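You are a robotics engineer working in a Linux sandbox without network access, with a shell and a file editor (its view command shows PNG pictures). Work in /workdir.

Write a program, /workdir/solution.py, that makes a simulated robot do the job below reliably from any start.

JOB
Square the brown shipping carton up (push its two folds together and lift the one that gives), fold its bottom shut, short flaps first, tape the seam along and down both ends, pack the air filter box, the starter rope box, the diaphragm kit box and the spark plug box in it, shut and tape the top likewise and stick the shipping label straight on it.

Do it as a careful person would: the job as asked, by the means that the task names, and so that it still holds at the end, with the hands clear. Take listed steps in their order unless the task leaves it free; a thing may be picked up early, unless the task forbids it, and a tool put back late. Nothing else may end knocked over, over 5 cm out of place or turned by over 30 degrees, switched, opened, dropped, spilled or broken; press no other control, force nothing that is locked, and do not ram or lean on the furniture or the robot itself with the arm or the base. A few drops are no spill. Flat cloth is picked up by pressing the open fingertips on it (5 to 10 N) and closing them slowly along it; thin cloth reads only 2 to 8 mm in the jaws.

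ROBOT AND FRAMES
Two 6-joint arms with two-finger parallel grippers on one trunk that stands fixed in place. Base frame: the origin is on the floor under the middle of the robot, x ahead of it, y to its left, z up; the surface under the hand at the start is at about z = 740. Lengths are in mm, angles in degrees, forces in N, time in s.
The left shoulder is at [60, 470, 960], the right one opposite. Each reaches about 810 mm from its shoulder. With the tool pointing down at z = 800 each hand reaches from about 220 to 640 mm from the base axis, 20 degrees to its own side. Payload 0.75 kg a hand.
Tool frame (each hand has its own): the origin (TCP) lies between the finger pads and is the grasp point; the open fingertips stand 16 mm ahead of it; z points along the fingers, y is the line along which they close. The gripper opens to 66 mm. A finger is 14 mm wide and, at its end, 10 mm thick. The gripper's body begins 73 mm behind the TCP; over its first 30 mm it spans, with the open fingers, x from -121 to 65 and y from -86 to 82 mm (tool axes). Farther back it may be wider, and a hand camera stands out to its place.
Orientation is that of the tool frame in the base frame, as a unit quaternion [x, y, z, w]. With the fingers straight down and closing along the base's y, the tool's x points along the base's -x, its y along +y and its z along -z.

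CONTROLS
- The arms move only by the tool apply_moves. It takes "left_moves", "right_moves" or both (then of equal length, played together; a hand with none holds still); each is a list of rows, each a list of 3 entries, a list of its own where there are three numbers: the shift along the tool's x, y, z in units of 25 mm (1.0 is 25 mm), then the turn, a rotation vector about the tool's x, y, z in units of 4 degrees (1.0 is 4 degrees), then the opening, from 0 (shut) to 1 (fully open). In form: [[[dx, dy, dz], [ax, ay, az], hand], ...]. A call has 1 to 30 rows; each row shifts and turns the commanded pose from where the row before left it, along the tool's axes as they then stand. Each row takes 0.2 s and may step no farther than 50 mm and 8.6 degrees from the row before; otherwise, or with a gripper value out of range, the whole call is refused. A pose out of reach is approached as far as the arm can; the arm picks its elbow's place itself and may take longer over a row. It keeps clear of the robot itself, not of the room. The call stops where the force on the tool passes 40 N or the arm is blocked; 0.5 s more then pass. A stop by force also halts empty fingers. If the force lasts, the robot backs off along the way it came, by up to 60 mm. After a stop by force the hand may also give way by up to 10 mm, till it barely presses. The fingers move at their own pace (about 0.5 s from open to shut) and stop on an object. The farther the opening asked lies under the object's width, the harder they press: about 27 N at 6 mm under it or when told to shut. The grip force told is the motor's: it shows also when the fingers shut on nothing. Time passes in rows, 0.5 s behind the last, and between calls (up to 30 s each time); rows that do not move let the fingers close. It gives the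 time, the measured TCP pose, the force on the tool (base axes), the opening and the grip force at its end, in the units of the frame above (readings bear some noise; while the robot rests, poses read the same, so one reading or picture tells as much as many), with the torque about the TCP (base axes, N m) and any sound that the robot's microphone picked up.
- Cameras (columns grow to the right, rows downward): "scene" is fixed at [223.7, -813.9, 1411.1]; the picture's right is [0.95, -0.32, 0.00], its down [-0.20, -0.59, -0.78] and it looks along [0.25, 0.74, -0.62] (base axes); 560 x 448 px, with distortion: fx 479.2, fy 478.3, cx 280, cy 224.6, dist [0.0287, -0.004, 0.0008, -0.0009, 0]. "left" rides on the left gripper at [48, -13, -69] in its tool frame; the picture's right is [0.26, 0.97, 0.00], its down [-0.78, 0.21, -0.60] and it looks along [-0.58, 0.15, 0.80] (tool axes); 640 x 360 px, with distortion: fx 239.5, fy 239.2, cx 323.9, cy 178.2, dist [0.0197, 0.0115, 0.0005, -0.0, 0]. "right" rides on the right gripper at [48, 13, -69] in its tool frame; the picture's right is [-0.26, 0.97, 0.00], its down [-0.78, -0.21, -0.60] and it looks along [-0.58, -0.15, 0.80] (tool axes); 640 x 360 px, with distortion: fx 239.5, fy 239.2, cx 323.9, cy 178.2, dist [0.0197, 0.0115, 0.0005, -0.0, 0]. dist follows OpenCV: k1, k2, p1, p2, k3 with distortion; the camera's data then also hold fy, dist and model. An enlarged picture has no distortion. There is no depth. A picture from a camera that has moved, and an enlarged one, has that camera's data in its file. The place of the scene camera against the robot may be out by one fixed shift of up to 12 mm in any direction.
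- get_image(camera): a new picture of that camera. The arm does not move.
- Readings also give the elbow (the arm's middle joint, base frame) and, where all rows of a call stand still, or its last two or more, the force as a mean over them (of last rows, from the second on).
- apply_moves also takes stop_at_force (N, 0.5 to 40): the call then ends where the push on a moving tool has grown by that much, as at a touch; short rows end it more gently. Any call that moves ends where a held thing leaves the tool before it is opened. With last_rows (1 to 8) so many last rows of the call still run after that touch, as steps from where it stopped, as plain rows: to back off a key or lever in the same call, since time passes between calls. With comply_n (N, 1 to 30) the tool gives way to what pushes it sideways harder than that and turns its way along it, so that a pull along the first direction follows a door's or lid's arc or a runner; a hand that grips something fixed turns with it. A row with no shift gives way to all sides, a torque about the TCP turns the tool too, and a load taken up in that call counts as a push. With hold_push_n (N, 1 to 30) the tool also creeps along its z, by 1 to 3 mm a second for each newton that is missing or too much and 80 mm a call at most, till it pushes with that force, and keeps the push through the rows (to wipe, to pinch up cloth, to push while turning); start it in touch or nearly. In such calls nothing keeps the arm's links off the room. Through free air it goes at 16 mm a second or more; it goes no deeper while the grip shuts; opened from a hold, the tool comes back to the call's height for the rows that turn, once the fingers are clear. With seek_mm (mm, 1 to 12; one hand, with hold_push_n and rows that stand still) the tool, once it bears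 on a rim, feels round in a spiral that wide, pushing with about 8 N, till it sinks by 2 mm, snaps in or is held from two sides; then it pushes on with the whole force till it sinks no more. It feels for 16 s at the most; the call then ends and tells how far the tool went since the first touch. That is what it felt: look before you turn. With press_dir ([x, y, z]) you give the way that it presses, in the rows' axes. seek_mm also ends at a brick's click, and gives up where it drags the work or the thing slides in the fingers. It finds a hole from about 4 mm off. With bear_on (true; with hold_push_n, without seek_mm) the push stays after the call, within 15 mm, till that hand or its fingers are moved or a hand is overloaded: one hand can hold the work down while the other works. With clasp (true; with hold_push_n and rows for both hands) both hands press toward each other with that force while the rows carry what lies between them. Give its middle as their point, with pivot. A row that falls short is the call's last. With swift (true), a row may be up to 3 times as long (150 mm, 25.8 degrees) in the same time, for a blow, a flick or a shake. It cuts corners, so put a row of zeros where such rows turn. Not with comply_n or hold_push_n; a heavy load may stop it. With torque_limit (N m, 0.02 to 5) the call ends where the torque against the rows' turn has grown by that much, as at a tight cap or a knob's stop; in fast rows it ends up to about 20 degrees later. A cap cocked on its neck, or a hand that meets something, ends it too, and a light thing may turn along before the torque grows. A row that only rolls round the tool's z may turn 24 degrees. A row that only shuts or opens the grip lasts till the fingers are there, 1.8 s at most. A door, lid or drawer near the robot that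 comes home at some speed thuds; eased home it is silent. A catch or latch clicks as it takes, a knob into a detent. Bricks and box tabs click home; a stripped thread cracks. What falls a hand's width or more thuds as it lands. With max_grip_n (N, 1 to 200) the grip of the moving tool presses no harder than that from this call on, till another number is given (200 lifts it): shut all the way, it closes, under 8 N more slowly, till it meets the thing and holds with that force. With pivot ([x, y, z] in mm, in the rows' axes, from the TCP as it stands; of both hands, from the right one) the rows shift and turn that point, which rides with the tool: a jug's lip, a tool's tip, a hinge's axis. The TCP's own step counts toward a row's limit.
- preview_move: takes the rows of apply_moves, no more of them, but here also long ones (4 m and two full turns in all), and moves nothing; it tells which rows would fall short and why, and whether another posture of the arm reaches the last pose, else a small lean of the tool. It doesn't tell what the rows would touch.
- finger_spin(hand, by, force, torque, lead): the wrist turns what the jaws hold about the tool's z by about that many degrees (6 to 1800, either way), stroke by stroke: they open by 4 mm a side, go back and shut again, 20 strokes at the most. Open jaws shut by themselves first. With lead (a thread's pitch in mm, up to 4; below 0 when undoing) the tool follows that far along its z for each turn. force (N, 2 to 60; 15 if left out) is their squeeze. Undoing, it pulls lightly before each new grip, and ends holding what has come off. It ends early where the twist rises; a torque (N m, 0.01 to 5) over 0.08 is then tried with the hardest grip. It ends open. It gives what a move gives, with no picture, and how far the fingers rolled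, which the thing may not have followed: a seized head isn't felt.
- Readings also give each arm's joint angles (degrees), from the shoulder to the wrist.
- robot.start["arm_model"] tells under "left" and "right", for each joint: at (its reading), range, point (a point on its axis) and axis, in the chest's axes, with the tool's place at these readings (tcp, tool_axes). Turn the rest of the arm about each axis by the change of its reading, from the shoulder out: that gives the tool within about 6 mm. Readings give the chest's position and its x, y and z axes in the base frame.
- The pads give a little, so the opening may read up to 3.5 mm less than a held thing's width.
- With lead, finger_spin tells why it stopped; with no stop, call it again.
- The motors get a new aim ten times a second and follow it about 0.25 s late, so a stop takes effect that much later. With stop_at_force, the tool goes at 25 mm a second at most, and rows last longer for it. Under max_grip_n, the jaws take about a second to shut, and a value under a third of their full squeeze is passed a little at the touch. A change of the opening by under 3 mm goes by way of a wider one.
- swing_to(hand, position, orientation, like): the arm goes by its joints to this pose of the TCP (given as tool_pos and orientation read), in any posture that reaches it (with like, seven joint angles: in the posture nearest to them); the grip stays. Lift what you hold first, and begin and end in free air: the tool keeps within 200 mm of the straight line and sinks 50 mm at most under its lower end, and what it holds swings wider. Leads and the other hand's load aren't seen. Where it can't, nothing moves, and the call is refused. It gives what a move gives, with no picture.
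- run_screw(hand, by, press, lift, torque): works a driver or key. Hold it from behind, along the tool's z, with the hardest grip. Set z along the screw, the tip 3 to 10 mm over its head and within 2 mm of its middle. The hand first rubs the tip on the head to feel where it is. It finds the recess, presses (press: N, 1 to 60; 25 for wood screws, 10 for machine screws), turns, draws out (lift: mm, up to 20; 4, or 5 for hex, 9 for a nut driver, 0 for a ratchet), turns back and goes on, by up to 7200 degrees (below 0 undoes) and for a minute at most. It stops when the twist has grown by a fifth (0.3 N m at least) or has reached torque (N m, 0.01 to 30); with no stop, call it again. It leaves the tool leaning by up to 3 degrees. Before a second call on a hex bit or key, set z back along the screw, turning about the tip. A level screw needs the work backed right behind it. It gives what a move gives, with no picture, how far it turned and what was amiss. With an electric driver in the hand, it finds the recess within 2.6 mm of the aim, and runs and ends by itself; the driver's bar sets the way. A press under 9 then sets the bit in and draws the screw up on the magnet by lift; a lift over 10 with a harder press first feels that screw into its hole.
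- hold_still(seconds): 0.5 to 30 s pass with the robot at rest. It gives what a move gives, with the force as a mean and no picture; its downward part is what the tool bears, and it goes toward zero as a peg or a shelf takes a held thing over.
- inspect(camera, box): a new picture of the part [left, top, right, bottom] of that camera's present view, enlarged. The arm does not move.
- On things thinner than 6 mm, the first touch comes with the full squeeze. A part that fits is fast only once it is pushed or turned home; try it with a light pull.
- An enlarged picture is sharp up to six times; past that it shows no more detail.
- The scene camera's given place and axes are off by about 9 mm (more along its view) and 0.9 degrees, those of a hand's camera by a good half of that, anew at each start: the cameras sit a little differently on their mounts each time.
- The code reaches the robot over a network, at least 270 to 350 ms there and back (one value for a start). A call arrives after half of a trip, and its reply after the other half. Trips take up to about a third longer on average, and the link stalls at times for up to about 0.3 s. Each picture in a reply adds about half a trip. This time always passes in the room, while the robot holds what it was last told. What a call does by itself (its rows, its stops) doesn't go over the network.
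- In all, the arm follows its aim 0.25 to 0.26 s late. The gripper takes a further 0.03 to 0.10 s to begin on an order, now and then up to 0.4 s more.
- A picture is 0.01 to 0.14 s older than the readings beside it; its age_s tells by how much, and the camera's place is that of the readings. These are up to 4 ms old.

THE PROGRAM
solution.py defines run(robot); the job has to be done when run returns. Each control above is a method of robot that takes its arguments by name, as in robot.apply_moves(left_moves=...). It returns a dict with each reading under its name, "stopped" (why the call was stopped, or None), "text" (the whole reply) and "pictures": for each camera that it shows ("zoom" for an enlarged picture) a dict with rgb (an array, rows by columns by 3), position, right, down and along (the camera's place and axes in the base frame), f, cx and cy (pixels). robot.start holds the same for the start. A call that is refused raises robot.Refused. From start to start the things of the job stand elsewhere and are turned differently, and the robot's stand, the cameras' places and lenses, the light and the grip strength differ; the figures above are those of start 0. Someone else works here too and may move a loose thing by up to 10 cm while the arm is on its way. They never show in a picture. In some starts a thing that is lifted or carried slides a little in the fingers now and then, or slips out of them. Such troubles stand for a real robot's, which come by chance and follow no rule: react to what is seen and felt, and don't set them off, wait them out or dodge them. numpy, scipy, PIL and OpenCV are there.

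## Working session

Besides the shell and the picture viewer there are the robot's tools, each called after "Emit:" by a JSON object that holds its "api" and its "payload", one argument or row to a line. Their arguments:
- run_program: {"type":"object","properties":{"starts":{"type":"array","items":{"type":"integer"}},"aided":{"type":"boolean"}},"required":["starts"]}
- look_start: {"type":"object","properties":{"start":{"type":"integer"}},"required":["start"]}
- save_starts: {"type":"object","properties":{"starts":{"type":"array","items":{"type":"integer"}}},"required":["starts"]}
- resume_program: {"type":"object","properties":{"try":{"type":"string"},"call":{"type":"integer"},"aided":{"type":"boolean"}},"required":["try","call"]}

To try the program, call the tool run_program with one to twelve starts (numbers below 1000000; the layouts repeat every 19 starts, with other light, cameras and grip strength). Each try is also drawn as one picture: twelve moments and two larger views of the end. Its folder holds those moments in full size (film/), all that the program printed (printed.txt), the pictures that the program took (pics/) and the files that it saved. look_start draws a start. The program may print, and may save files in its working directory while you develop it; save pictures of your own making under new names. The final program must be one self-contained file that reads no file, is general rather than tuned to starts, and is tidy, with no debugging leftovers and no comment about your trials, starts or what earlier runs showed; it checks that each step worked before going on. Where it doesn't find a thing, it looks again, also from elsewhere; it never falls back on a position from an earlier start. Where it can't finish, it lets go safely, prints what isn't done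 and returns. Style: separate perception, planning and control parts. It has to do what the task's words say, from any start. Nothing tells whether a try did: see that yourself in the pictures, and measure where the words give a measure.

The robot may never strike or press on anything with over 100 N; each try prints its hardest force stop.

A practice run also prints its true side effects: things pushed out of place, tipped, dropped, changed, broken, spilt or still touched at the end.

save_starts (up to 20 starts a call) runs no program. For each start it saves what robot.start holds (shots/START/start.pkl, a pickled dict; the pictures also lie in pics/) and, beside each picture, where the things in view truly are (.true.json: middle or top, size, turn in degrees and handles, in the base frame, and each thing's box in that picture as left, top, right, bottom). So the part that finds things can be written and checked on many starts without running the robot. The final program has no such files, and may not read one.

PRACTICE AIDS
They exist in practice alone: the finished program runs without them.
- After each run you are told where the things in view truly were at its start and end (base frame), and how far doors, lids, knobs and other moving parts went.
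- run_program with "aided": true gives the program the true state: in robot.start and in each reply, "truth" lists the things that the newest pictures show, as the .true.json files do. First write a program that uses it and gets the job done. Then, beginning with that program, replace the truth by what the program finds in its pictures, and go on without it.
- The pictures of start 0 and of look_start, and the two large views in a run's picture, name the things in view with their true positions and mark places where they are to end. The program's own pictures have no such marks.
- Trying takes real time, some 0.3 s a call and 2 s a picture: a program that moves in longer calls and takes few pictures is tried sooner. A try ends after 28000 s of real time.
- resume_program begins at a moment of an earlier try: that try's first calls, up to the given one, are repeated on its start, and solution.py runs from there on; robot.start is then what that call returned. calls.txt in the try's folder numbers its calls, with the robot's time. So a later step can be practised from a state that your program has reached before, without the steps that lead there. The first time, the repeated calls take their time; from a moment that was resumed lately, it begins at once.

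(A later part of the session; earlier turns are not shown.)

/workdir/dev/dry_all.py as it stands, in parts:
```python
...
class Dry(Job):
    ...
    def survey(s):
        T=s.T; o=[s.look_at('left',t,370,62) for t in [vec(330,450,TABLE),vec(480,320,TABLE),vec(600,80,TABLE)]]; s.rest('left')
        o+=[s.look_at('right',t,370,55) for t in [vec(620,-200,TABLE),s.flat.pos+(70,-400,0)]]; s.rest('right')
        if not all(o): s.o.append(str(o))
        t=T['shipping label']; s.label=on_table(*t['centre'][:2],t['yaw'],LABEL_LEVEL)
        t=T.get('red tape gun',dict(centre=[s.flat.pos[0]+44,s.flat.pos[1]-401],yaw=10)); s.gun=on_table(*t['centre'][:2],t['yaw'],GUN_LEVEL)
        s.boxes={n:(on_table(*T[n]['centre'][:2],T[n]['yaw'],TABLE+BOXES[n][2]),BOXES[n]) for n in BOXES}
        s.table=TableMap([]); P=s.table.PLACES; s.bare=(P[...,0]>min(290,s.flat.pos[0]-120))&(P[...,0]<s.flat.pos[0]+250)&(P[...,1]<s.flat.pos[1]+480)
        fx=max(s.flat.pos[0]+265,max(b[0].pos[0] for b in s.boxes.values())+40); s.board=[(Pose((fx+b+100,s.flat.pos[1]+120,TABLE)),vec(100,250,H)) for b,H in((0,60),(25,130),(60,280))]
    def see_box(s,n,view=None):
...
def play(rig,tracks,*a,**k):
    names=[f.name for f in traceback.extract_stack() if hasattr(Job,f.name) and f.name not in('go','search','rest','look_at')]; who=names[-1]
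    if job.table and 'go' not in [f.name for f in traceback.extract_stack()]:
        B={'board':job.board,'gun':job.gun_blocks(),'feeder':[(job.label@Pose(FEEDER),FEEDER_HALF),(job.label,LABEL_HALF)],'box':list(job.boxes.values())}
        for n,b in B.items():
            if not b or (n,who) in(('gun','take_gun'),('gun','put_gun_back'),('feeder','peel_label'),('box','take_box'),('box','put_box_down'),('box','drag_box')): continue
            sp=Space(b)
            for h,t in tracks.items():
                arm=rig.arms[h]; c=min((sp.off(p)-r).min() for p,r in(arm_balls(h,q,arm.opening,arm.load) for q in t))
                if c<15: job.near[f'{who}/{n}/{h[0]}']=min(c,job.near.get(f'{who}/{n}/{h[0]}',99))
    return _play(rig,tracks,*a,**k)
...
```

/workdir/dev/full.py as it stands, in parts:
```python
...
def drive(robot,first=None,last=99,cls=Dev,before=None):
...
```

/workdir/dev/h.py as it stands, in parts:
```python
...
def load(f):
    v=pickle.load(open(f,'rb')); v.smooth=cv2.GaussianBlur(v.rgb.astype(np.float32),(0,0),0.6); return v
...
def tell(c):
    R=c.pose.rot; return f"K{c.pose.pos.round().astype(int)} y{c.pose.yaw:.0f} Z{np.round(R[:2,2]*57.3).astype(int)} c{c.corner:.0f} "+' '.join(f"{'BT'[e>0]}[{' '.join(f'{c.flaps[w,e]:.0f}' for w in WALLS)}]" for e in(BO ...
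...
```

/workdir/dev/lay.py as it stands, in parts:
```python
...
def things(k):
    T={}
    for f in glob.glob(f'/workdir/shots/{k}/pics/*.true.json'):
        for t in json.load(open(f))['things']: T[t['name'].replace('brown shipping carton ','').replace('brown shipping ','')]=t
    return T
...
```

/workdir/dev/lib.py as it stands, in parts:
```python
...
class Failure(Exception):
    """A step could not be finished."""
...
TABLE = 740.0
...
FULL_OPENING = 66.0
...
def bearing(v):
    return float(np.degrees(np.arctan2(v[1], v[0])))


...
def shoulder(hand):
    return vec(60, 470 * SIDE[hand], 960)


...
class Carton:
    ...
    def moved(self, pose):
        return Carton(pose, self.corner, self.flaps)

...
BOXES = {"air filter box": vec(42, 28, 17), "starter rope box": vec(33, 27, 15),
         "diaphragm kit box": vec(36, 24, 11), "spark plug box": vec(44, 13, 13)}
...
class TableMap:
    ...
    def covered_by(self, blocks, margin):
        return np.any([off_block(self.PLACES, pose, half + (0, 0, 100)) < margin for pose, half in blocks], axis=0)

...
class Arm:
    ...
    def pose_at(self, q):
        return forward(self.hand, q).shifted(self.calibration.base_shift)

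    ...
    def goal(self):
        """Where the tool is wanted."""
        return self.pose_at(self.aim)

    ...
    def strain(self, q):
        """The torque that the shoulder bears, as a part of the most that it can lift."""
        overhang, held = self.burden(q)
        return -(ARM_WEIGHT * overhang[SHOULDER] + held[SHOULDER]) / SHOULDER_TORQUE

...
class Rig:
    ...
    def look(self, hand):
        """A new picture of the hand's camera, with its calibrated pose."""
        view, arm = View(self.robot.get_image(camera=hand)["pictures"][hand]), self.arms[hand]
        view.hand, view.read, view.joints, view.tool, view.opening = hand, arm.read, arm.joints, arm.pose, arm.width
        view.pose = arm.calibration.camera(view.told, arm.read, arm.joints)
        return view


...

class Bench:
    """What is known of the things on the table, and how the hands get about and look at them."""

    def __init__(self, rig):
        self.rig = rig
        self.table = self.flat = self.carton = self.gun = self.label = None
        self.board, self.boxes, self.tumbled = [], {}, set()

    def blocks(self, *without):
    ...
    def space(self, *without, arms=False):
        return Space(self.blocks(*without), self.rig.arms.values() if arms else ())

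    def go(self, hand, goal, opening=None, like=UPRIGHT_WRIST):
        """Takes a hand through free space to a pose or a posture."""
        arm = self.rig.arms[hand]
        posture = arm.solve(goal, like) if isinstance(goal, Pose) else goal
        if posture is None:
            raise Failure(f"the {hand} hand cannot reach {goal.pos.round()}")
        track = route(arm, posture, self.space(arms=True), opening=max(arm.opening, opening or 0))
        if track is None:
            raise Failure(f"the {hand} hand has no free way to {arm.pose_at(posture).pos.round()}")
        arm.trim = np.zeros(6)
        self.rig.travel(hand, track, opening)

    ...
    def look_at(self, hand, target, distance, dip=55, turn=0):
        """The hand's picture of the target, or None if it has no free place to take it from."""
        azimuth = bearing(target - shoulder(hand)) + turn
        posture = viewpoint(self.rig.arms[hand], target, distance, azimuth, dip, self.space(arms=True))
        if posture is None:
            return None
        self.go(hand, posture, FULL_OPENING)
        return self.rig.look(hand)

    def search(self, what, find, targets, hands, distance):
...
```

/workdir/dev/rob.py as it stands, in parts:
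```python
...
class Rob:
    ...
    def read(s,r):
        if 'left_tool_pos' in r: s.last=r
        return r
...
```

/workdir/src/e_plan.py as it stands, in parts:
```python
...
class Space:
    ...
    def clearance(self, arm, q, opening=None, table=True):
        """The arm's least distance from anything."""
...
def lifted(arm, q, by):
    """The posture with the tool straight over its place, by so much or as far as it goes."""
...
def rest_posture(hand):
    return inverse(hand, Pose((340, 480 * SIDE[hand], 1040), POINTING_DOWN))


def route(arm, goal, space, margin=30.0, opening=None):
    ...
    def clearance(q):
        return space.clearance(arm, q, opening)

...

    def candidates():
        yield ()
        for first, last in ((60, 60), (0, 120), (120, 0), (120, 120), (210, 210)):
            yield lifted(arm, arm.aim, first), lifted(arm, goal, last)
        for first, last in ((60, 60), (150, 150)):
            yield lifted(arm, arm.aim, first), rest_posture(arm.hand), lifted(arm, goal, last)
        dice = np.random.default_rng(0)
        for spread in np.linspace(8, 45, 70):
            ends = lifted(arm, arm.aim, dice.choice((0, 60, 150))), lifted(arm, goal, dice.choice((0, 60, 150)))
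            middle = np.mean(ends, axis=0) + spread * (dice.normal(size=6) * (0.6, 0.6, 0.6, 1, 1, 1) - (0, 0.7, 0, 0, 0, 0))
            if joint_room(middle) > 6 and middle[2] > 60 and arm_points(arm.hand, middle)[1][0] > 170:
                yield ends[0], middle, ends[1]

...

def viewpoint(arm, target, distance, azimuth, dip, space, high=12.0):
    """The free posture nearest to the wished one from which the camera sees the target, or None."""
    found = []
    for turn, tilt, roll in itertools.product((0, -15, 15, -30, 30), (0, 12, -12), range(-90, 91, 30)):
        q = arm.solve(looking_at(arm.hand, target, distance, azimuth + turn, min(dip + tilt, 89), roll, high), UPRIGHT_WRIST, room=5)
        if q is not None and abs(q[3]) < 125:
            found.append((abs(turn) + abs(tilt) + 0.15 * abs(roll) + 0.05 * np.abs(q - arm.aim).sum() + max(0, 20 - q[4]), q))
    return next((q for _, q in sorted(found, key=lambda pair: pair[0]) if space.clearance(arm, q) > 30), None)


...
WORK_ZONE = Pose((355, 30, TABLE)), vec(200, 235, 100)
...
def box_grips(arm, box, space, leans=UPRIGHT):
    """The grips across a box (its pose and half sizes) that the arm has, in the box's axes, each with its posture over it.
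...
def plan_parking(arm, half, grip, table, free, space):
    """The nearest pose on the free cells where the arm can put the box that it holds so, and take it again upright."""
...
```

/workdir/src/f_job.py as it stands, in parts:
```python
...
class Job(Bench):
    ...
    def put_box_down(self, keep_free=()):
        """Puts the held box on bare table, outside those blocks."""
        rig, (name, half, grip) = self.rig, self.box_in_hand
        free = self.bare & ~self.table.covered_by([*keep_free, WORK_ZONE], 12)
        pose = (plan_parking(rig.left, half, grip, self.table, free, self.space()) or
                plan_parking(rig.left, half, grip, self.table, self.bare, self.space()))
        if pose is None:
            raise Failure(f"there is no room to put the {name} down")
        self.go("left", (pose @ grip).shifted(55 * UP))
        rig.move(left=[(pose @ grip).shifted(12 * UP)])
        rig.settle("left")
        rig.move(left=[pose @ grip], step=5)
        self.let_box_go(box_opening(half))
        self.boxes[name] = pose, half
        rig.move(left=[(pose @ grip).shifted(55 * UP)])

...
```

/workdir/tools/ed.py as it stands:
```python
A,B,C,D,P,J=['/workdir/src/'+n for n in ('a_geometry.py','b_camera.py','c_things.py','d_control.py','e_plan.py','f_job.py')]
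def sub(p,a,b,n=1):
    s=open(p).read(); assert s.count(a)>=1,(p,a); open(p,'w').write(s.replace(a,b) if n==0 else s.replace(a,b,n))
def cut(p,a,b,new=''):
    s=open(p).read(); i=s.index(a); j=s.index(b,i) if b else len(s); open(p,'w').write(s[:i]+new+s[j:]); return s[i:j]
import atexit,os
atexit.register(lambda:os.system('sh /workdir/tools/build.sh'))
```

```bash
cd /workdir; PYTHONPATH=tools python3 - <<'E'
from ed import *
sub(P,'''def viewpoint(arm, target, distance, azimuth, dip, space, high=12.0):
    """The free posture nearest to the wished one from which the camera sees the target, or None."""''','''def viewpoints(arm, target, distance, azimuth, dip, space, high=12.0):
    """Free postures from which the camera sees the target, the nearest to the wished one first."""''')
sub(P,'''    return next((q for _, q in sorted(found, key=lambda pair: pair[0]) if space.clearance(arm, q) > 30), None)''','''    return (q for _, q in sorted(found, key=lambda pair: pair[0]) if space.clearance(arm, q, FULL_OPENING) > 30)''')
sub(J,'''        azimuth = bearing(target - shoulder(hand)) + turn
        posture = viewpoint(self.rig.arms[hand], target, distance, azimuth, dip, self.space(arms=True))
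        if posture is None:
            return None
        self.go(hand, posture, FULL_OPENING)
        return self.rig.look(hand)
''','''        azimuth = bearing(target - shoulder(hand)) + turn
        for posture in itertools.islice(viewpoints(self.rig.arms[hand], target, distance, azimuth, dip, self.space(arms=True)), 0, 9, 4):
            with contextlib.suppress(NoWay):
                self.go(hand, posture, FULL_OPENING)
                return self.rig.look(hand)
        return None
''')
sub(J,'''            raise Failure(f"the {hand} hand has no free way''','''            raise NoWay(f"the {hand} hand has no free way''')
sub(J,'''class Bench:''','''class NoWay(Failure):
    """No route was found, and nothing has moved."""


class Bench:''')
sub(J,'''        self.table = self.flat = self.carton = self.gun = self.label = None
        self.board, self.boxes, self.tumbled = [], {}, set()''','''        self.table = self.bare = self.flat = self.carton = self.gun = self.label = None
        self.views, self.board, self.boxes, self.tumbled = [], [], {}, set()''')
E
cd dev; sed -i "s/who=names\[-1\]/who=(names or ['-'])[-1]/" dry_all.py; (timeout 500 python3 dry_all.py 14 3 > /tmp/dry3.txt 2>&1; cat /tmp/dry3.txt)
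```

```text
3 t340 c40 air sta spa drag dia[494  47][449 124] dia slide[60 15] noview[True, None] FAIL shutting and taping the bottom: the right hand has no free way to [ 469. -161. 1018.] @seal>shut_short_flaps>go carry/board/r=6
```

```bash
cd /workdir/dev; cat > dbg3.py <<'E'
import sys
sys.argv=['x','14','3']
exec(open('dry_all.py').read())
arm=job.rig.right
print(arm.aim, arm.goal.pos, arm.goal.rot[:,2], tell(job.carton))
for n in ('carton','board','gun','feeder'):
    others=[k for k in ('carton','board','gun','feeder',*BOXES) if k!=n]
    print(n, job.space(*others).clearance(arm,arm.aim,table=False))
print([ (b[0].pos,b[1]) for b in job.board], job.label.pos, job.gun.pos)
sp=job.space(arms=True)
for by in (30,60,90,120,210):
    q=lifted(arm,arm.aim,by); print(by,q,arm.pose_at(q).pos,sp.clearance(arm,q),arm.strain(q))
E
python3 dbg3.py
```

```text
3 t340 c37 air sta spa drag dia[494  47][449 124] dia slide[60 15] noview[True, None] FAIL shutting and taping the bottom: the right hand has no free way to [ 469. -161. 1018.] @seal>shut_short_flaps>go carry/board/r=6
[  14.7   60.6   53.1 -109.1  -95.7   63.6] [ 516.2 -156.3  883.1] [-0.5  0.9 -0.3] K[412 -28 867] y-62 Z[0 0] c90 B[0 0 0 0] T[0 0 0 0]
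carton 32.219637402725894
board 5.700414900169983
gun 164.35283906219692
feeder 19.540205510749843
[(array([682.,  48., 740.]), array([100., 250.,  60.])), (array([707.,  48., 740.]), array([100., 250., 130.])), (array([742.,  48., 740.]), array([100., 250., 280.]))] [ 515. -258.  815.] [ 361. -473.  769.]
30 [  14.7   57.4   53.4 -108.8  -96.7   66.3] [ 516.2 -156.3  913.1] 5.700414900169965 0.8104674992418424
60 [  14.7   54.7   52.8 -108.5  -97.7   69.5] [ 516.2 -156.3  943.1] 5.7004149001700695 0.8072783301586036
90 [  14.7   52.4   51.4 -107.9  -98.9   73.1] [ 516.2 -156.3  973.1] 5.700414900169965 0.8043292792425729
120 [  14.7   50.6   49.  -107.3 -100.1   77.1] [ 516.2 -156.3 1003.1] 5.700414900169965 0.8018527429559107
210 [  14.7   48.9   40.5 -105.3 -103.    87. ] [ 516.2 -156.3 1063.1] 42.796859066811805 0.7995248976338208
```

```bash
cd /workdir; PYTHONPATH=tools python3 - <<'E'
from ed import *
sub(P,'''            yield lifted(arm, arm.aim, first), rest_posture(arm.hand), lifted(arm, goal, last)
''','''            yield lifted(arm, arm.aim, first), rest, lifted(arm, goal, last)
        for first, last in ((60, 60), (150, 150), (240, 150)):
            ends = lifted(arm, arm.aim, first), lifted(arm, goal, last)
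            yield ends[0], *(np.r_[rest[:3], end[3:]] for end in ends), ends[1]
''')
sub(P,'''    def candidates():
        yield ()
''','''    def candidates():
        rest = rest_posture(arm.hand)
        yield ()
''')
E
cd dev; python3 - <<'E'
from h import *
for k in (14,9,13,1,3):
    d=pickle.load(open(f'/workdir/runs/060_start{k}/ck_s2.pkl','rb')); j=d['state']['job']; print(k,j['flat'].pos,[(b[0].pos,b[1]) for b in j['board'][:1]],j['label'].pos)
E
timeout 500 python3 dry_all.py 14 3
```

```text
14 [403.9  52.5 740. ] [(array([780., 150., 740.]), array([100., 250.,  60.]))] [ 601.  -174.9  815. ]
9 [442.5   6.9 740. ] [(array([790.,  95., 740.]), array([100., 235.,  60.]))] [ 703.8 -253.6  815. ]
13 [459.2  58.1 740. ] [(array([830., 150., 740.]), array([100., 240.,  60.]))] [ 658.7 -167.5  815. ]
1 [427.1  60.1 740. ] [(array([810., 185., 740.]), array([100., 255.,  60.]))] [ 637.7 -157.8  815. ]
3 [319.8 -68.  740. ] [(array([680.,  95., 740.]), array([100., 245.,  60.]))] [ 523.6 -254.7  815. ]
3 t673 c69 air sta spa drag dia[494  47][449 124] dia slide[60 15] FAIL packing the starter rope box: no hand can get at the starter rope box @pack>park_box>drag_box>drag_box carry/board/r=6
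```

```bash
cd /workdir/dev; cat > dbg3.py <<'E'
import sys
sys.argv=['x','14','3']
exec(open('dry_all.py').read())
arm=job.rig.left
print(tell(job.carton))
for n,b in job.boxes.items(): print(n,b[0].pos,b[0].yaw, [len(list(box_grips(arm,b,job.space(n,*w)))) for w in ((),('carton',),tuple(BOXES))])
E
python3 dbg3.py
```

```text
3 t673 c82 air sta spa drag dia[494  47][449 124] dia slide[60 15] FAIL packing the starter rope box: no hand can get at the starter rope box @pack>park_box>drag_box>drag_box carry/board/r=6
K[395  75 793] y-90 Z[0 0] c90 B[90 90 90 90] T[0 0 -35 -35]
starter rope box [280. 120. 755.] 0.0 [0, 2, 0]
spark plug box [280. 380. 753.] 0.0 [2, 2, 2]
diaphragm kit box [530. 330. 751.] 90.0 [1, 1, 1]
```

```bash
cd /workdir/dev; python3 - <<'E'
from h import *
from lay import things
for k in (14,9,13,1,3):
    d=pickle.load(open(f'/workdir/runs/060_start{k}/ck_s2.pkl','rb')); j=d['state']['job']; P=j['table'].PLACES[j['bare']]; q=P[P[:,1]>250]
    print(k,j['flat'].pos[:2],'x',q[:,0].min(),q[:,0].max(),'y',q[:,1].max(),[(n[:3],b[0].pos[:2].astype(int).tolist()) for n,b in j['boxes'].items()])
for k in range(19):
    T=things(k); c=T.get('carton'); print(k,c and np.round(c['centre'][:2]),c and c['yaw'],[np.round(T[n]['centre'][:2]).astype(int).tolist() for n in BOXES],'L',np.round(T['shipping label']['centre'][:2]))
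E
```

```text
14 [403.9  52.5] x 240.0 810.0 y 560.0 [('air', [290, 319]), ('sta', [522, 214]), ('dia', [394, -366]), ('spa', [428, 306])]
9 [442.5   6.9] x 240.0 810.0 y 470.0 [('air', [361, 310]), ('sta', [639, -84]), ('dia', [415, 197]), ('spa', [649, 85])]
13 [459.2  58.1] x 290.0 810.0 y 570.0 [('air', [341, 259]), ('sta', [635, 327]), ('dia', [674, 172]), ('spa', [464, 257])]
1 [427.1  60.1] x 290.0 810.0 y 560.0 [('air', [362, 351]), ('sta', [642, 84]), ('dia', [552, 362]), ('spa', [576, 231])]
3 [319.8 -68. ] x 180.0 810.0 y 480.0 [('air', [345, 284]), ('sta', [387, 153]), ('dia', [496, 53]), ('spa', [496, 160])]
0 [ 392. -119.] -68.0 [[629, -78], [482, 85], [554, 179], [322, 76]] L [ 681. -361.]
1 [422.  65.] -83.0 [[355, 353], [638, 90], [545, 366], [569, 236]] L [ 636. -152.]
2 [403. -22.] -111.0 [[307, 298], [542, 251], [619, 77], [429, 226]] L [ 604. -196.]
3 [317. -72.] -107.0 [[346, 281], [387, 149], [494, 47], [497, 154]] L [ 515. -258.]
4 [405. -45.] -90.0 [[497, 237], [595, -95], [326, 189], [634, 227]] L [ 605. -270.]
5 [456.  62.] -103.0 [[373, 304], [640, 379], [629, 203], [522, 315]] L [ 677. -168.]
6 [405. -45.] -90.0 [[415, 241], [485, 111], [604, -34], [398, 123]] L [ 605. -270.]
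7 [342. -30.] -81.0 [[465, 228], [545, -1], [619, 268], [346, 195]] L [ 704. -245.]
8 [397.  66.] -101.0 [[406, 409], [542, 394], [489, 263], [590, 161]] L [ 599. -103.]
9 [443.   7.] -95.0 [[364, 311], [639, -85], [417, 197], [650, 86]] L [ 698. -257.]
10 None None [[360, 219], [500, 190], [505, 385], [365, 326]] L [ 659. -174.]
11 [455. 105.] -90.0 [[335, 287], [623, 320], [668, 229], [524, 281]] L [ 655. -120.]
12 [433.  41.] -75.0 [[440, 348], [327, 259], [585, 293], [628, 107]] L [ 652. -165.]
13 [455.  55.] -90.0 [[340, 256], [633, 324], [670, 168], [460, 255]] L [ 655. -170.]
14 [405.  55.] -90.0 [[289, 320], [523, 217], [615, 103], [427, 308]] L [ 605. -170.]
15 [405.  55.] -90.0 [[526, 354], [584, 65], [620, 243], [307, 214]] L [ 605. -170.]
16 [426. -78.] -102.0 [[387, 201], [609, 53], [517, 151], [369, 94]] L [ 669. -263.]
17 [ 421. -128.] -74.0 [[334, 171], [472, 82], [569, 110], [610, -111]] L [ 640. -308.]
18 [451.  21.] -99.0 [[346, 216], [669, 200], [513, 352], [459, 191]] L [ 663. -138.]
```

```bash
cd /workdir; PYTHONPATH=tools python3 - <<'E'
from ed import *
cut(J,'''        free = self.bare & ~self.table.covered_by([*keep_free, WORK_ZONE], 12)''','''        if pose is None:
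            raise Failure(f"there is no room to put''','''        areas = [self.bare & ~self.table.covered_by([*keep_free, WORK_ZONE], margin) for margin in (12, -15, -35)] + [self.bare]
        pose = next(filter(None, (plan_parking(rig.left, half, grip, self.table, free, self.space()) for free in areas)), None)
''')
E
sed -n '/def put_box_down/,/def drag_box/p' src/f_job.py; cat tools/ed.py
cd dev; python3 - <<'E'
s=open('dry_all.py').read()
s=s.replace("&(P[...,1]<s.flat.pos[1]+480)","&(P[...,1]<s.label.pos[1]+720)").replace("s.flat.pos[1]+120,TABLE","s.label.pos[1]+335,TABLE")
open('dry_all.py','w').write(s)
E
```

```text
    def put_box_down(self, keep_free=()):
        """Puts the held box on bare table, outside those blocks."""
        rig, (name, half, grip) = self.rig, self.box_in_hand
        areas = [self.bare & ~self.table.covered_by([*keep_free, WORK_ZONE], margin) for margin in (12, -15, -35)] + [self.bare]
        pose = next(filter(None, (plan_parking(rig.left, half, grip, self.table, free, self.space()) for free in areas)), None)
        if pose is None:
            raise Failure(f"there is no room to put the {name} down")
        self.go("left", (pose @ grip).shifted(55 * UP))
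        rig.move(left=[(pose @ grip).shifted(12 * UP)])
        rig.settle("left")
        rig.move(left=[pose @ grip], step=5)
        self.let_box_go(box_opening(half))
        self.boxes[name] = pose, half
        rig.move(left=[(pose @ grip).shifted(55 * UP)])

    def drag_box(self, name):
A,B,C,D,P,J=['/workdir/src/'+n for n in ('a_geometry.py','b_camera.py','c_things.py','d_control.py','e_plan.py','f_job.py')]
def sub(p,a,b,n=1):
    s=open(p).read(); assert s.count(a)>=1,(p,a); open(p,'w').write(s.replace(a,b) if n==0 else s.replace(a,b,n))
def cut(p,a,b,new=''):
    s=open(p).read(); i=s.index(a); j=s.index(b,i) if b else len(s); open(p,'w').write(s[:i]+new+s[j:]); return s[i:j]
import atexit,os
atexit.register(lambda:os.system('sh /workdir/tools/build.sh'))
```

```bash
cd /workdir; cat > solution.py <<'E'
import sys; sys.path.insert(0,'/workdir/dev')
from full import *
def run(robot):
    drive(robot)
E
mkdir -p /tmp/dry1; cp dev/*.py /tmp/dry1/; cd /tmp/dry1; nohup nice -n 19 python3 dry_all.py 14 0 17 4 6 16 3 2 7 9 1 5 8 10 11 12 13 14 15 18 > out.txt 2>&1 &
```

```text
(no output)
```

Emit:
{"api": "run_program", "payload": {
  "starts": [14,13,1,3],
  "aided": true
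}}

```text
start 14: the program ran to its end; ended at 1216 s after 535 calls; force stops 0; side effects: none; picture: runs/061_start14/film.png
truly, at the start (base frame, mm): brown shipping carton middle [405.0, 55.0, 742.0], turned -90.0 degrees; air filter box middle [289.0, 320.0, 757.0], turned -90.0 degrees; brown shipping carton inside top [360.0, 55.0, 818.0], turned -90.0 degrees; starter rope box middle [523.0, 217.0, 755.0], turned -177.0 degrees; diaphragm kit box middle [615.0, 103.0, 751.0], turned -94.0 degrees; spark plug box middle [427.0, 308.0, 753.0], turned 22.0 degrees; shipping label middle [605.0, -170.0, 815.0], turned -90.0 degrees; brown shipping carton back bottom flap middle [316.0, -95.0, 751.0], turned to 0.0 degrees (shut 90.0, open 0.0); brown shipping carton back wall middle [405.0, -95.0, 751.0], turned to 178.0 degrees (shut 90.0, open 0.0); brown shipping carton back top flap middle [494.0, -95.0, 751.0], turned to 0.0 degrees (shut 90.0, open 0.0); brown shipping carton front bottom flap middle [316.0, 55.0, 742.0], turned to 0.0 degrees (shut 90.0, open 0.0); brown shipping carton left bottom flap middle [320.0, 90.0, 748.0], turned to 0.0 degrees (shut 90.0, open 0.0); brown shipping carton left wall middle [405.0, 90.0, 748.0], turned to 2.0 degrees (shut 90.0, open 0.0); brown shipping carton front top flap middle [494.0, 55.0, 742.0], turned to 0.0 degrees (shut 90.0, open 0.0); brown shipping carton left top flap middle [490.0, 90.0, 748.0], turned to 0.0 degrees (shut 90.0, open 0.0); red tape gun middle [449.0, -346.0, 769.0], turned 10.0 degrees
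truly, at the end (base frame, mm): brown shipping carton middle [472.0, 102.0, 792.0], turned -92.0 degrees; shipping label middle [371.0, 100.0, 845.0], turned -2.0 degrees; red tape gun middle [462.0, -347.0, 769.0], turned 11.0 degrees; brown shipping carton left wall middle [399.0, 213.0, 792.0], turned to 87.4 degrees (shut 90.0, open 0.0); brown shipping carton left top flap middle [399.0, 175.0, 839.0], turned to 89.9 degrees (shut 90.0, open 0.0); brown shipping carton back top flap middle [357.0, 99.0, 843.0], turned to 90.2 degrees (shut 90.0, open 0.0); brown shipping carton front top flap middle [434.0, 103.0, 843.0], turned to 90.2 degrees (shut 90.0, open 0.0)
truly, parts that move: brown shipping carton back bottom flap turns from 90 (shut) to 0 (open) degrees: 0 at the start, -1.5 to 90.3 on the way, 90 at the end; brown shipping carton back wall turns from 90 (shut) to 0 (open) degrees: 178 at the start, 45 to 178 on the way, 92.6 at the end; brown shipping carton back top flap turns from 90 (shut) to 0 (open) degrees: 0 at the start, -41.5 to 90.4 on the way, 90.2 at the end; brown shipping carton front bottom flap turns from 90 (shut) to 0 (open) degrees: 0 at the start, -1.5 to 90.5 on the way, 90 at the end; brown shipping carton left bottom flap turns from 90 (shut) to 0 (open) degrees: 0 at the start, 0 to 111.4 on the way, 89.7 at the end; brown shipping carton left wall turns from 90 (shut) to 0 (open) degrees: 2 at the start, 2 to 135 on the way, 87.4 at the end; brown shipping carton front top flap turns from 90 (shut) to 0 (open) degrees: 0 at the start, -40 to 90.3 on the way, 90.2 at the end; brown shipping carton left top flap turns from 90 (shut) to 0 (open) degrees: 0 at the start, 0 to 110.8 on the way, 89.9 at the end
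steps done to 14

start 13: the program ran to its end; ended at 1350 s after 592 calls; force stops 1, the hardest at 40 N; side effects: none; picture: runs/061_start13/film.png
truly, at the start (base frame, mm): brown shipping carton middle [455.0, 55.0, 742.0], turned -90.0 degrees; air filter box middle [340.0, 256.0, 757.0], turned -120.0 degrees; brown shipping carton inside top [410.0, 55.0, 818.0], turned -90.0 degrees; starter rope box middle [633.0, 324.0, 755.0], turned -93.0 degrees; diaphragm kit box middle [670.0, 168.0, 751.0], turned -117.0 degrees; spark plug box middle [460.0, 255.0, 753.0], turned -94.0 degrees; shipping label middle [655.0, -170.0, 815.0], turned -90.0 degrees; brown shipping carton back bottom flap middle [366.0, -95.0, 751.0], turned to 0.0 degrees (shut 90.0, open 0.0); brown shipping carton right bottom flap middle [370.0, -130.0, 744.0], turned to -0.0 degrees (shut 90.0, open 0.0); brown shipping carton front bottom flap middle [366.0, 55.0, 742.0], turned to 0.0 degrees (shut 90.0, open 0.0); brown shipping carton left bottom flap middle [370.0, 90.0, 748.0], turned to 0.0 degrees (shut 90.0, open 0.0); brown shipping carton back wall middle [455.0, -95.0, 751.0], turned to 178.0 degrees (shut 90.0, open 0.0); brown shipping carton left wall middle [455.0, 90.0, 748.0], turned to 2.0 degrees (shut 90.0, open 0.0); brown shipping carton right wall middle [455.0, -130.0, 744.0], turned to 2.0 degrees (shut 90.0, open 0.0); brown shipping carton left top flap middle [540.0, 90.0, 748.0], turned to 0.0 degrees (shut 90.0, open 0.0); brown shipping carton back top flap middle [544.0, -95.0, 751.0], turned to 0.0 degrees (shut 90.0, open 0.0)
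truly, at the end (base frame, mm): brown shipping carton middle [471.0, 97.0, 792.0], turned -92.0 degrees; shipping label middle [366.0, 100.0, 845.0], turned -3.0 degrees; brown shipping carton left wall middle [398.0, 209.0, 792.0], turned to 87.5 degrees (shut 90.0, open 0.0); brown shipping carton left top flap middle [398.0, 170.0, 839.0], turned to 89.9 degrees (shut 90.0, open 0.0); red tape gun middle [519.0, -342.0, 769.0], turned 12.0 degrees; brown shipping carton back top flap middle [356.0, 95.0, 843.0], turned to 90.2 degrees (shut 90.0, open 0.0); brown shipping carton front top flap middle [433.0, 99.0, 843.0], turned to 90.2 degrees (shut 90.0, open 0.0)
truly, parts that move: brown shipping carton back bottom flap turns from 90 (shut) to 0 (open) degrees: 0 at the start, -1.5 to 90.3 on the way, 90 at the end; brown shipping carton right bottom flap turns from 90 (shut) to 0 (open) degrees: -0 at the start, -0 to 94.5 on the way, 89.7 at the end; brown shipping carton front bottom flap turns from 90 (shut) to 0 (open) degrees: 0 at the start, -1.5 to 90.4 on the way, 90 at the end; brown shipping carton left bottom flap turns from 90 (shut) to 0 (open) degrees: 0 at the start, 0 to 109.2 on the way, 89.7 at the end; brown shipping carton back wall turns from 90 (shut) to 0 (open) degrees: 178 at the start, 45 to 178 on the way, 92.5 at the end; brown shipping carton left wall turns from 90 (shut) to 0 (open) degrees: 2 at the start, 2 to 135 on the way, 87.5 at the end; brown shipping carton right wall turns from 90 (shut) to 0 (open) degrees: 2 at the start, 2 to 135 on the way, 87.5 at the end; brown shipping carton left top flap turns from 90 (shut) to 0 (open) degrees: 0 at the start, 0 to 106.1 on the way, 89.9 at the end
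Mishap: stopped in row 3 (left hand): the held thing left the tool; the commanded pose is now the measured one.
Mishap: the flat carton is no longer where it was.
steps done to 14

start 1: the program ran to its end; ended at 1258 s after 553 calls; force stops 0; side effects: none; picture: runs/061_start1/film.png
truly, at the start (base frame, mm): brown shipping carton middle [422.0, 65.0, 742.0], turned -83.0 degrees; air filter box middle [355.0, 353.0, 757.0], turned -18.0 degrees; brown shipping carton inside top [378.0, 60.0, 818.0], turned -83.0 degrees; starter rope box middle [638.0, 90.0, 755.0], turned -119.0 degrees; diaphragm kit box middle [545.0, 366.0, 751.0], turned 44.0 degrees; spark plug box middle [569.0, 236.0, 753.0], turned 107.0 degrees; shipping label middle [636.0, -152.0, 815.0], turned -104.0 degrees; brown shipping carton back bottom flap middle [351.0, -94.0, 751.0], turned to 0.0 degrees (shut 90.0, open 0.0); brown shipping carton back wall middle [440.0, -84.0, 751.0], turned to 178.0 degrees (shut 90.0, open 0.0); brown shipping carton front bottom flap middle [334.0, 55.0, 742.0], turned to 0.0 degrees (shut 90.0, open 0.0); brown shipping carton left bottom flap middle [334.0, 90.0, 748.0], turned to 0.0 degrees (shut 90.0, open 0.0); brown shipping carton left wall middle [418.0, 100.0, 748.0], turned to 2.0 degrees (shut 90.0, open 0.0); brown shipping carton back top flap middle [528.0, -74.0, 751.0], turned to 0.0 degrees (shut 90.0, open 0.0); brown shipping carton front top flap middle [511.0, 75.0, 742.0], turned to 0.0 degrees (shut 90.0, open 0.0); brown shipping carton left top flap middle [503.0, 109.0, 748.0], turned to 0.0 degrees (shut 90.0, open 0.0); label feeder middle [661.0, -158.0, 777.0], turned -104.0 degrees
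truly, at the end (base frame, mm): brown shipping carton middle [465.0, 102.0, 792.0], turned -92.0 degrees; shipping label middle [364.0, 100.0, 845.0], turned -2.0 degrees; brown shipping carton left wall middle [391.0, 213.0, 792.0], turned to 87.4 degrees (shut 90.0, open 0.0); brown shipping carton left top flap middle [392.0, 175.0, 839.0], turned to 89.9 degrees (shut 90.0, open 0.0); red tape gun middle [595.0, -371.0, 769.0], turned 8.0 degrees; brown shipping carton back top flap middle [349.0, 99.0, 843.0], turned to 90.2 degrees (shut 90.0, open 0.0); brown shipping carton front top flap middle [427.0, 104.0, 843.0], turned to 90.2 degrees (shut 90.0, open 0.0)
truly, parts that move: brown shipping carton back bottom flap turns from 90 (shut) to 0 (open) degrees: 0 at the start, -1.5 to 90.3 on the way, 90 at the end; brown shipping carton back wall turns from 90 (shut) to 0 (open) degrees: 178 at the start, 45 to 178 on the way, 92.6 at the end; brown shipping carton front bottom flap turns from 90 (shut) to 0 (open) degrees: 0 at the start, -1.5 to 90.5 on the way, 90 at the end; brown shipping carton left bottom flap turns from 90 (shut) to 0 (open) degrees: 0 at the start, 0 to 110.9 on the way, 89.7 at the end; brown shipping carton left wall turns from 90 (shut) to 0 (open) degrees: 2 at the start, 2 to 135 on the way, 87.4 at the end; brown shipping carton back top flap turns from 90 (shut) to 0 (open) degrees: 0 at the start, -37.7 to 90.4 on the way, 90.2 at the end; brown shipping carton front top flap turns from 90 (shut) to 0 (open) degrees: 0 at the start, -41.1 to 90.3 on the way, 90.2 at the end; brown shipping carton left top flap turns from 90 (shut) to 0 (open) degrees: 0 at the start, 0 to 112 on the way, 89.9 at the end
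Mishap: stopped in row 3 (left hand): the held thing left the tool; the commanded pose is now the measured one.
steps done to 14

start 3: the program ran to its end; ended at 386 s after 174 calls; force stops 0; side effects: none; picture: runs/061_start3/film.png
truly, at the start (base frame, mm): brown shipping carton middle [317.0, -72.0, 742.0], turned -107.0 degrees; air filter box middle [346.0, 281.0, 757.0], turned -125.0 degrees; brown shipping carton inside top [274.0, -58.0, 818.0], turned -107.0 degrees; starter rope box middle [387.0, 149.0, 755.0], turned -76.0 degrees; diaphragm kit box middle [494.0, 47.0, 751.0], turned -125.0 degrees; spark plug box middle [497.0, 154.0, 753.0], turned 115.0 degrees; shipping label middle [515.0, -258.0, 815.0], turned -99.0 degrees; brown shipping carton back wall middle [273.0, -215.0, 751.0], turned to 178.0 degrees (shut 90.0, open 0.0); brown shipping carton back top flap middle [357.0, -241.0, 751.0], turned to 0.0 degrees (shut 90.0, open 0.0); brown shipping carton left wall middle [327.0, -38.0, 748.0], turned to 2.0 degrees (shut 90.0, open 0.0); brown shipping carton front top flap middle [402.0, -98.0, 742.0], turned to 0.0 degrees (shut 90.0, open 0.0); brown shipping carton back bottom flap middle [188.0, -189.0, 751.0], turned to 0.0 degrees (shut 90.0, open 0.0); brown shipping carton left top flap middle [408.0, -63.0, 748.0], turned to 0.0 degrees (shut 90.0, open 0.0); brown shipping carton left bottom flap middle [246.0, -13.0, 748.0], turned to 0.0 degrees (shut 90.0, open 0.0); brown shipping carton front bottom flap middle [232.0, -45.0, 742.0], turned to 0.0 degrees (shut 90.0, open 0.0); label feeder middle [540.0, -262.0, 777.0], turned -99.0 degrees
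truly, at the end (base frame, mm): brown shipping carton middle [324.0, -76.0, 742.0], turned -109.0 degrees; air filter box middle [283.0, 305.0, 757.0], turned 178.0 degrees; brown shipping carton inside top [282.0, -62.0, 818.0], turned -109.0 degrees; starter rope box middle [284.0, 397.0, 755.0], turned -90.0 degrees; diaphragm kit box middle [500.0, 293.0, 751.0], turned -1.0 degrees; spark plug box middle [353.0, 413.0, 753.0], turned 89.0 degrees; shipping label middle [515.0, -258.0, 815.0], turned -99.0 degrees; red tape gun middle [450.0, -465.0, 769.0], turned -6.0 degrees; brown shipping carton right top flap middle [344.0, -279.0, 744.0], turned to -0.0 degrees (shut 90.0, open 0.0); brown shipping carton back top flap middle [359.0, -247.0, 751.0], turned to 0.0 degrees (shut 90.0, open 0.0); brown shipping carton back wall middle [275.0, -218.0, 751.0], turned to 178.0 degrees (shut 90.0, open 0.0); label feeder middle [540.0, -262.0, 777.0], turned -99.0 degrees
truly, parts that move: brown shipping carton back wall turns from 90 (shut) to 0 (open) degrees: 178 at the start, 178 to 178 on the way, 178 at the end; brown shipping carton back top flap turns from 90 (shut) to 0 (open) degrees: 0 at the start, 0 to 0 on the way, 0 at the end; brown shipping carton left wall turns from 90 (shut) to 0 (open) degrees: 2 at the start, 2 to 2 on the way, 2 at the end; brown shipping carton front top flap turns from 90 (shut) to 0 (open) degrees: 0 at the start, 0 to 0.1 on the way, 0.1 at the end; brown shipping carton back bottom flap turns from 90 (shut) to 0 (open) degrees: 0 at the start, 0 to 0 on the way, 0 at the end; brown shipping carton left top flap turns from 90 (shut) to 0 (open) degrees: 0 at the start, 0 to 0 on the way, 0 at the end; brown shipping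 carton left bottom flap turns from 90 (shut) to 0 (open) degrees: 0 at the start, 0 to 0 on the way, 0 at the end; brown shipping carton front bottom flap turns from 90 (shut) to 0 (open) degrees: 0 at the start, 0 to 0 on the way, 0 at the end
SHORT 137 hed as far as the arm can: row 6 (row 6: the arm would meet the robot's body; short by 6.0 mm and 0.0 degrees)
Mishap: right hand out of reach, approached as far as the arm can: row 6 (row 6: the arm would meet the robot's body; short by 6.0 mm and 0.0 degrees).
SHORT 152 hed as far as the arm can: row 6 (row 6: the arm would meet the robot's body; short by 7.0 mm and 0.0 degrees)
Mishap: right hand out of reach, approached as far as the arm can: row 6 (row 6: the arm would meet the robot's body; short by 7.0 mm and 0.0 degrees).
SHORT 167 hed as far as the arm can: row 6 (row 6: the arm would meet the robot's body; short by 7.0 mm and 0.0 degrees)
Mishap: right hand out of reach, approached as far as the arm can: row 6 (row 6: the arm would meet the robot's body; short by 7.0 mm and 0.0 degrees).
NOT DONE from 3 squaring the carton up
```

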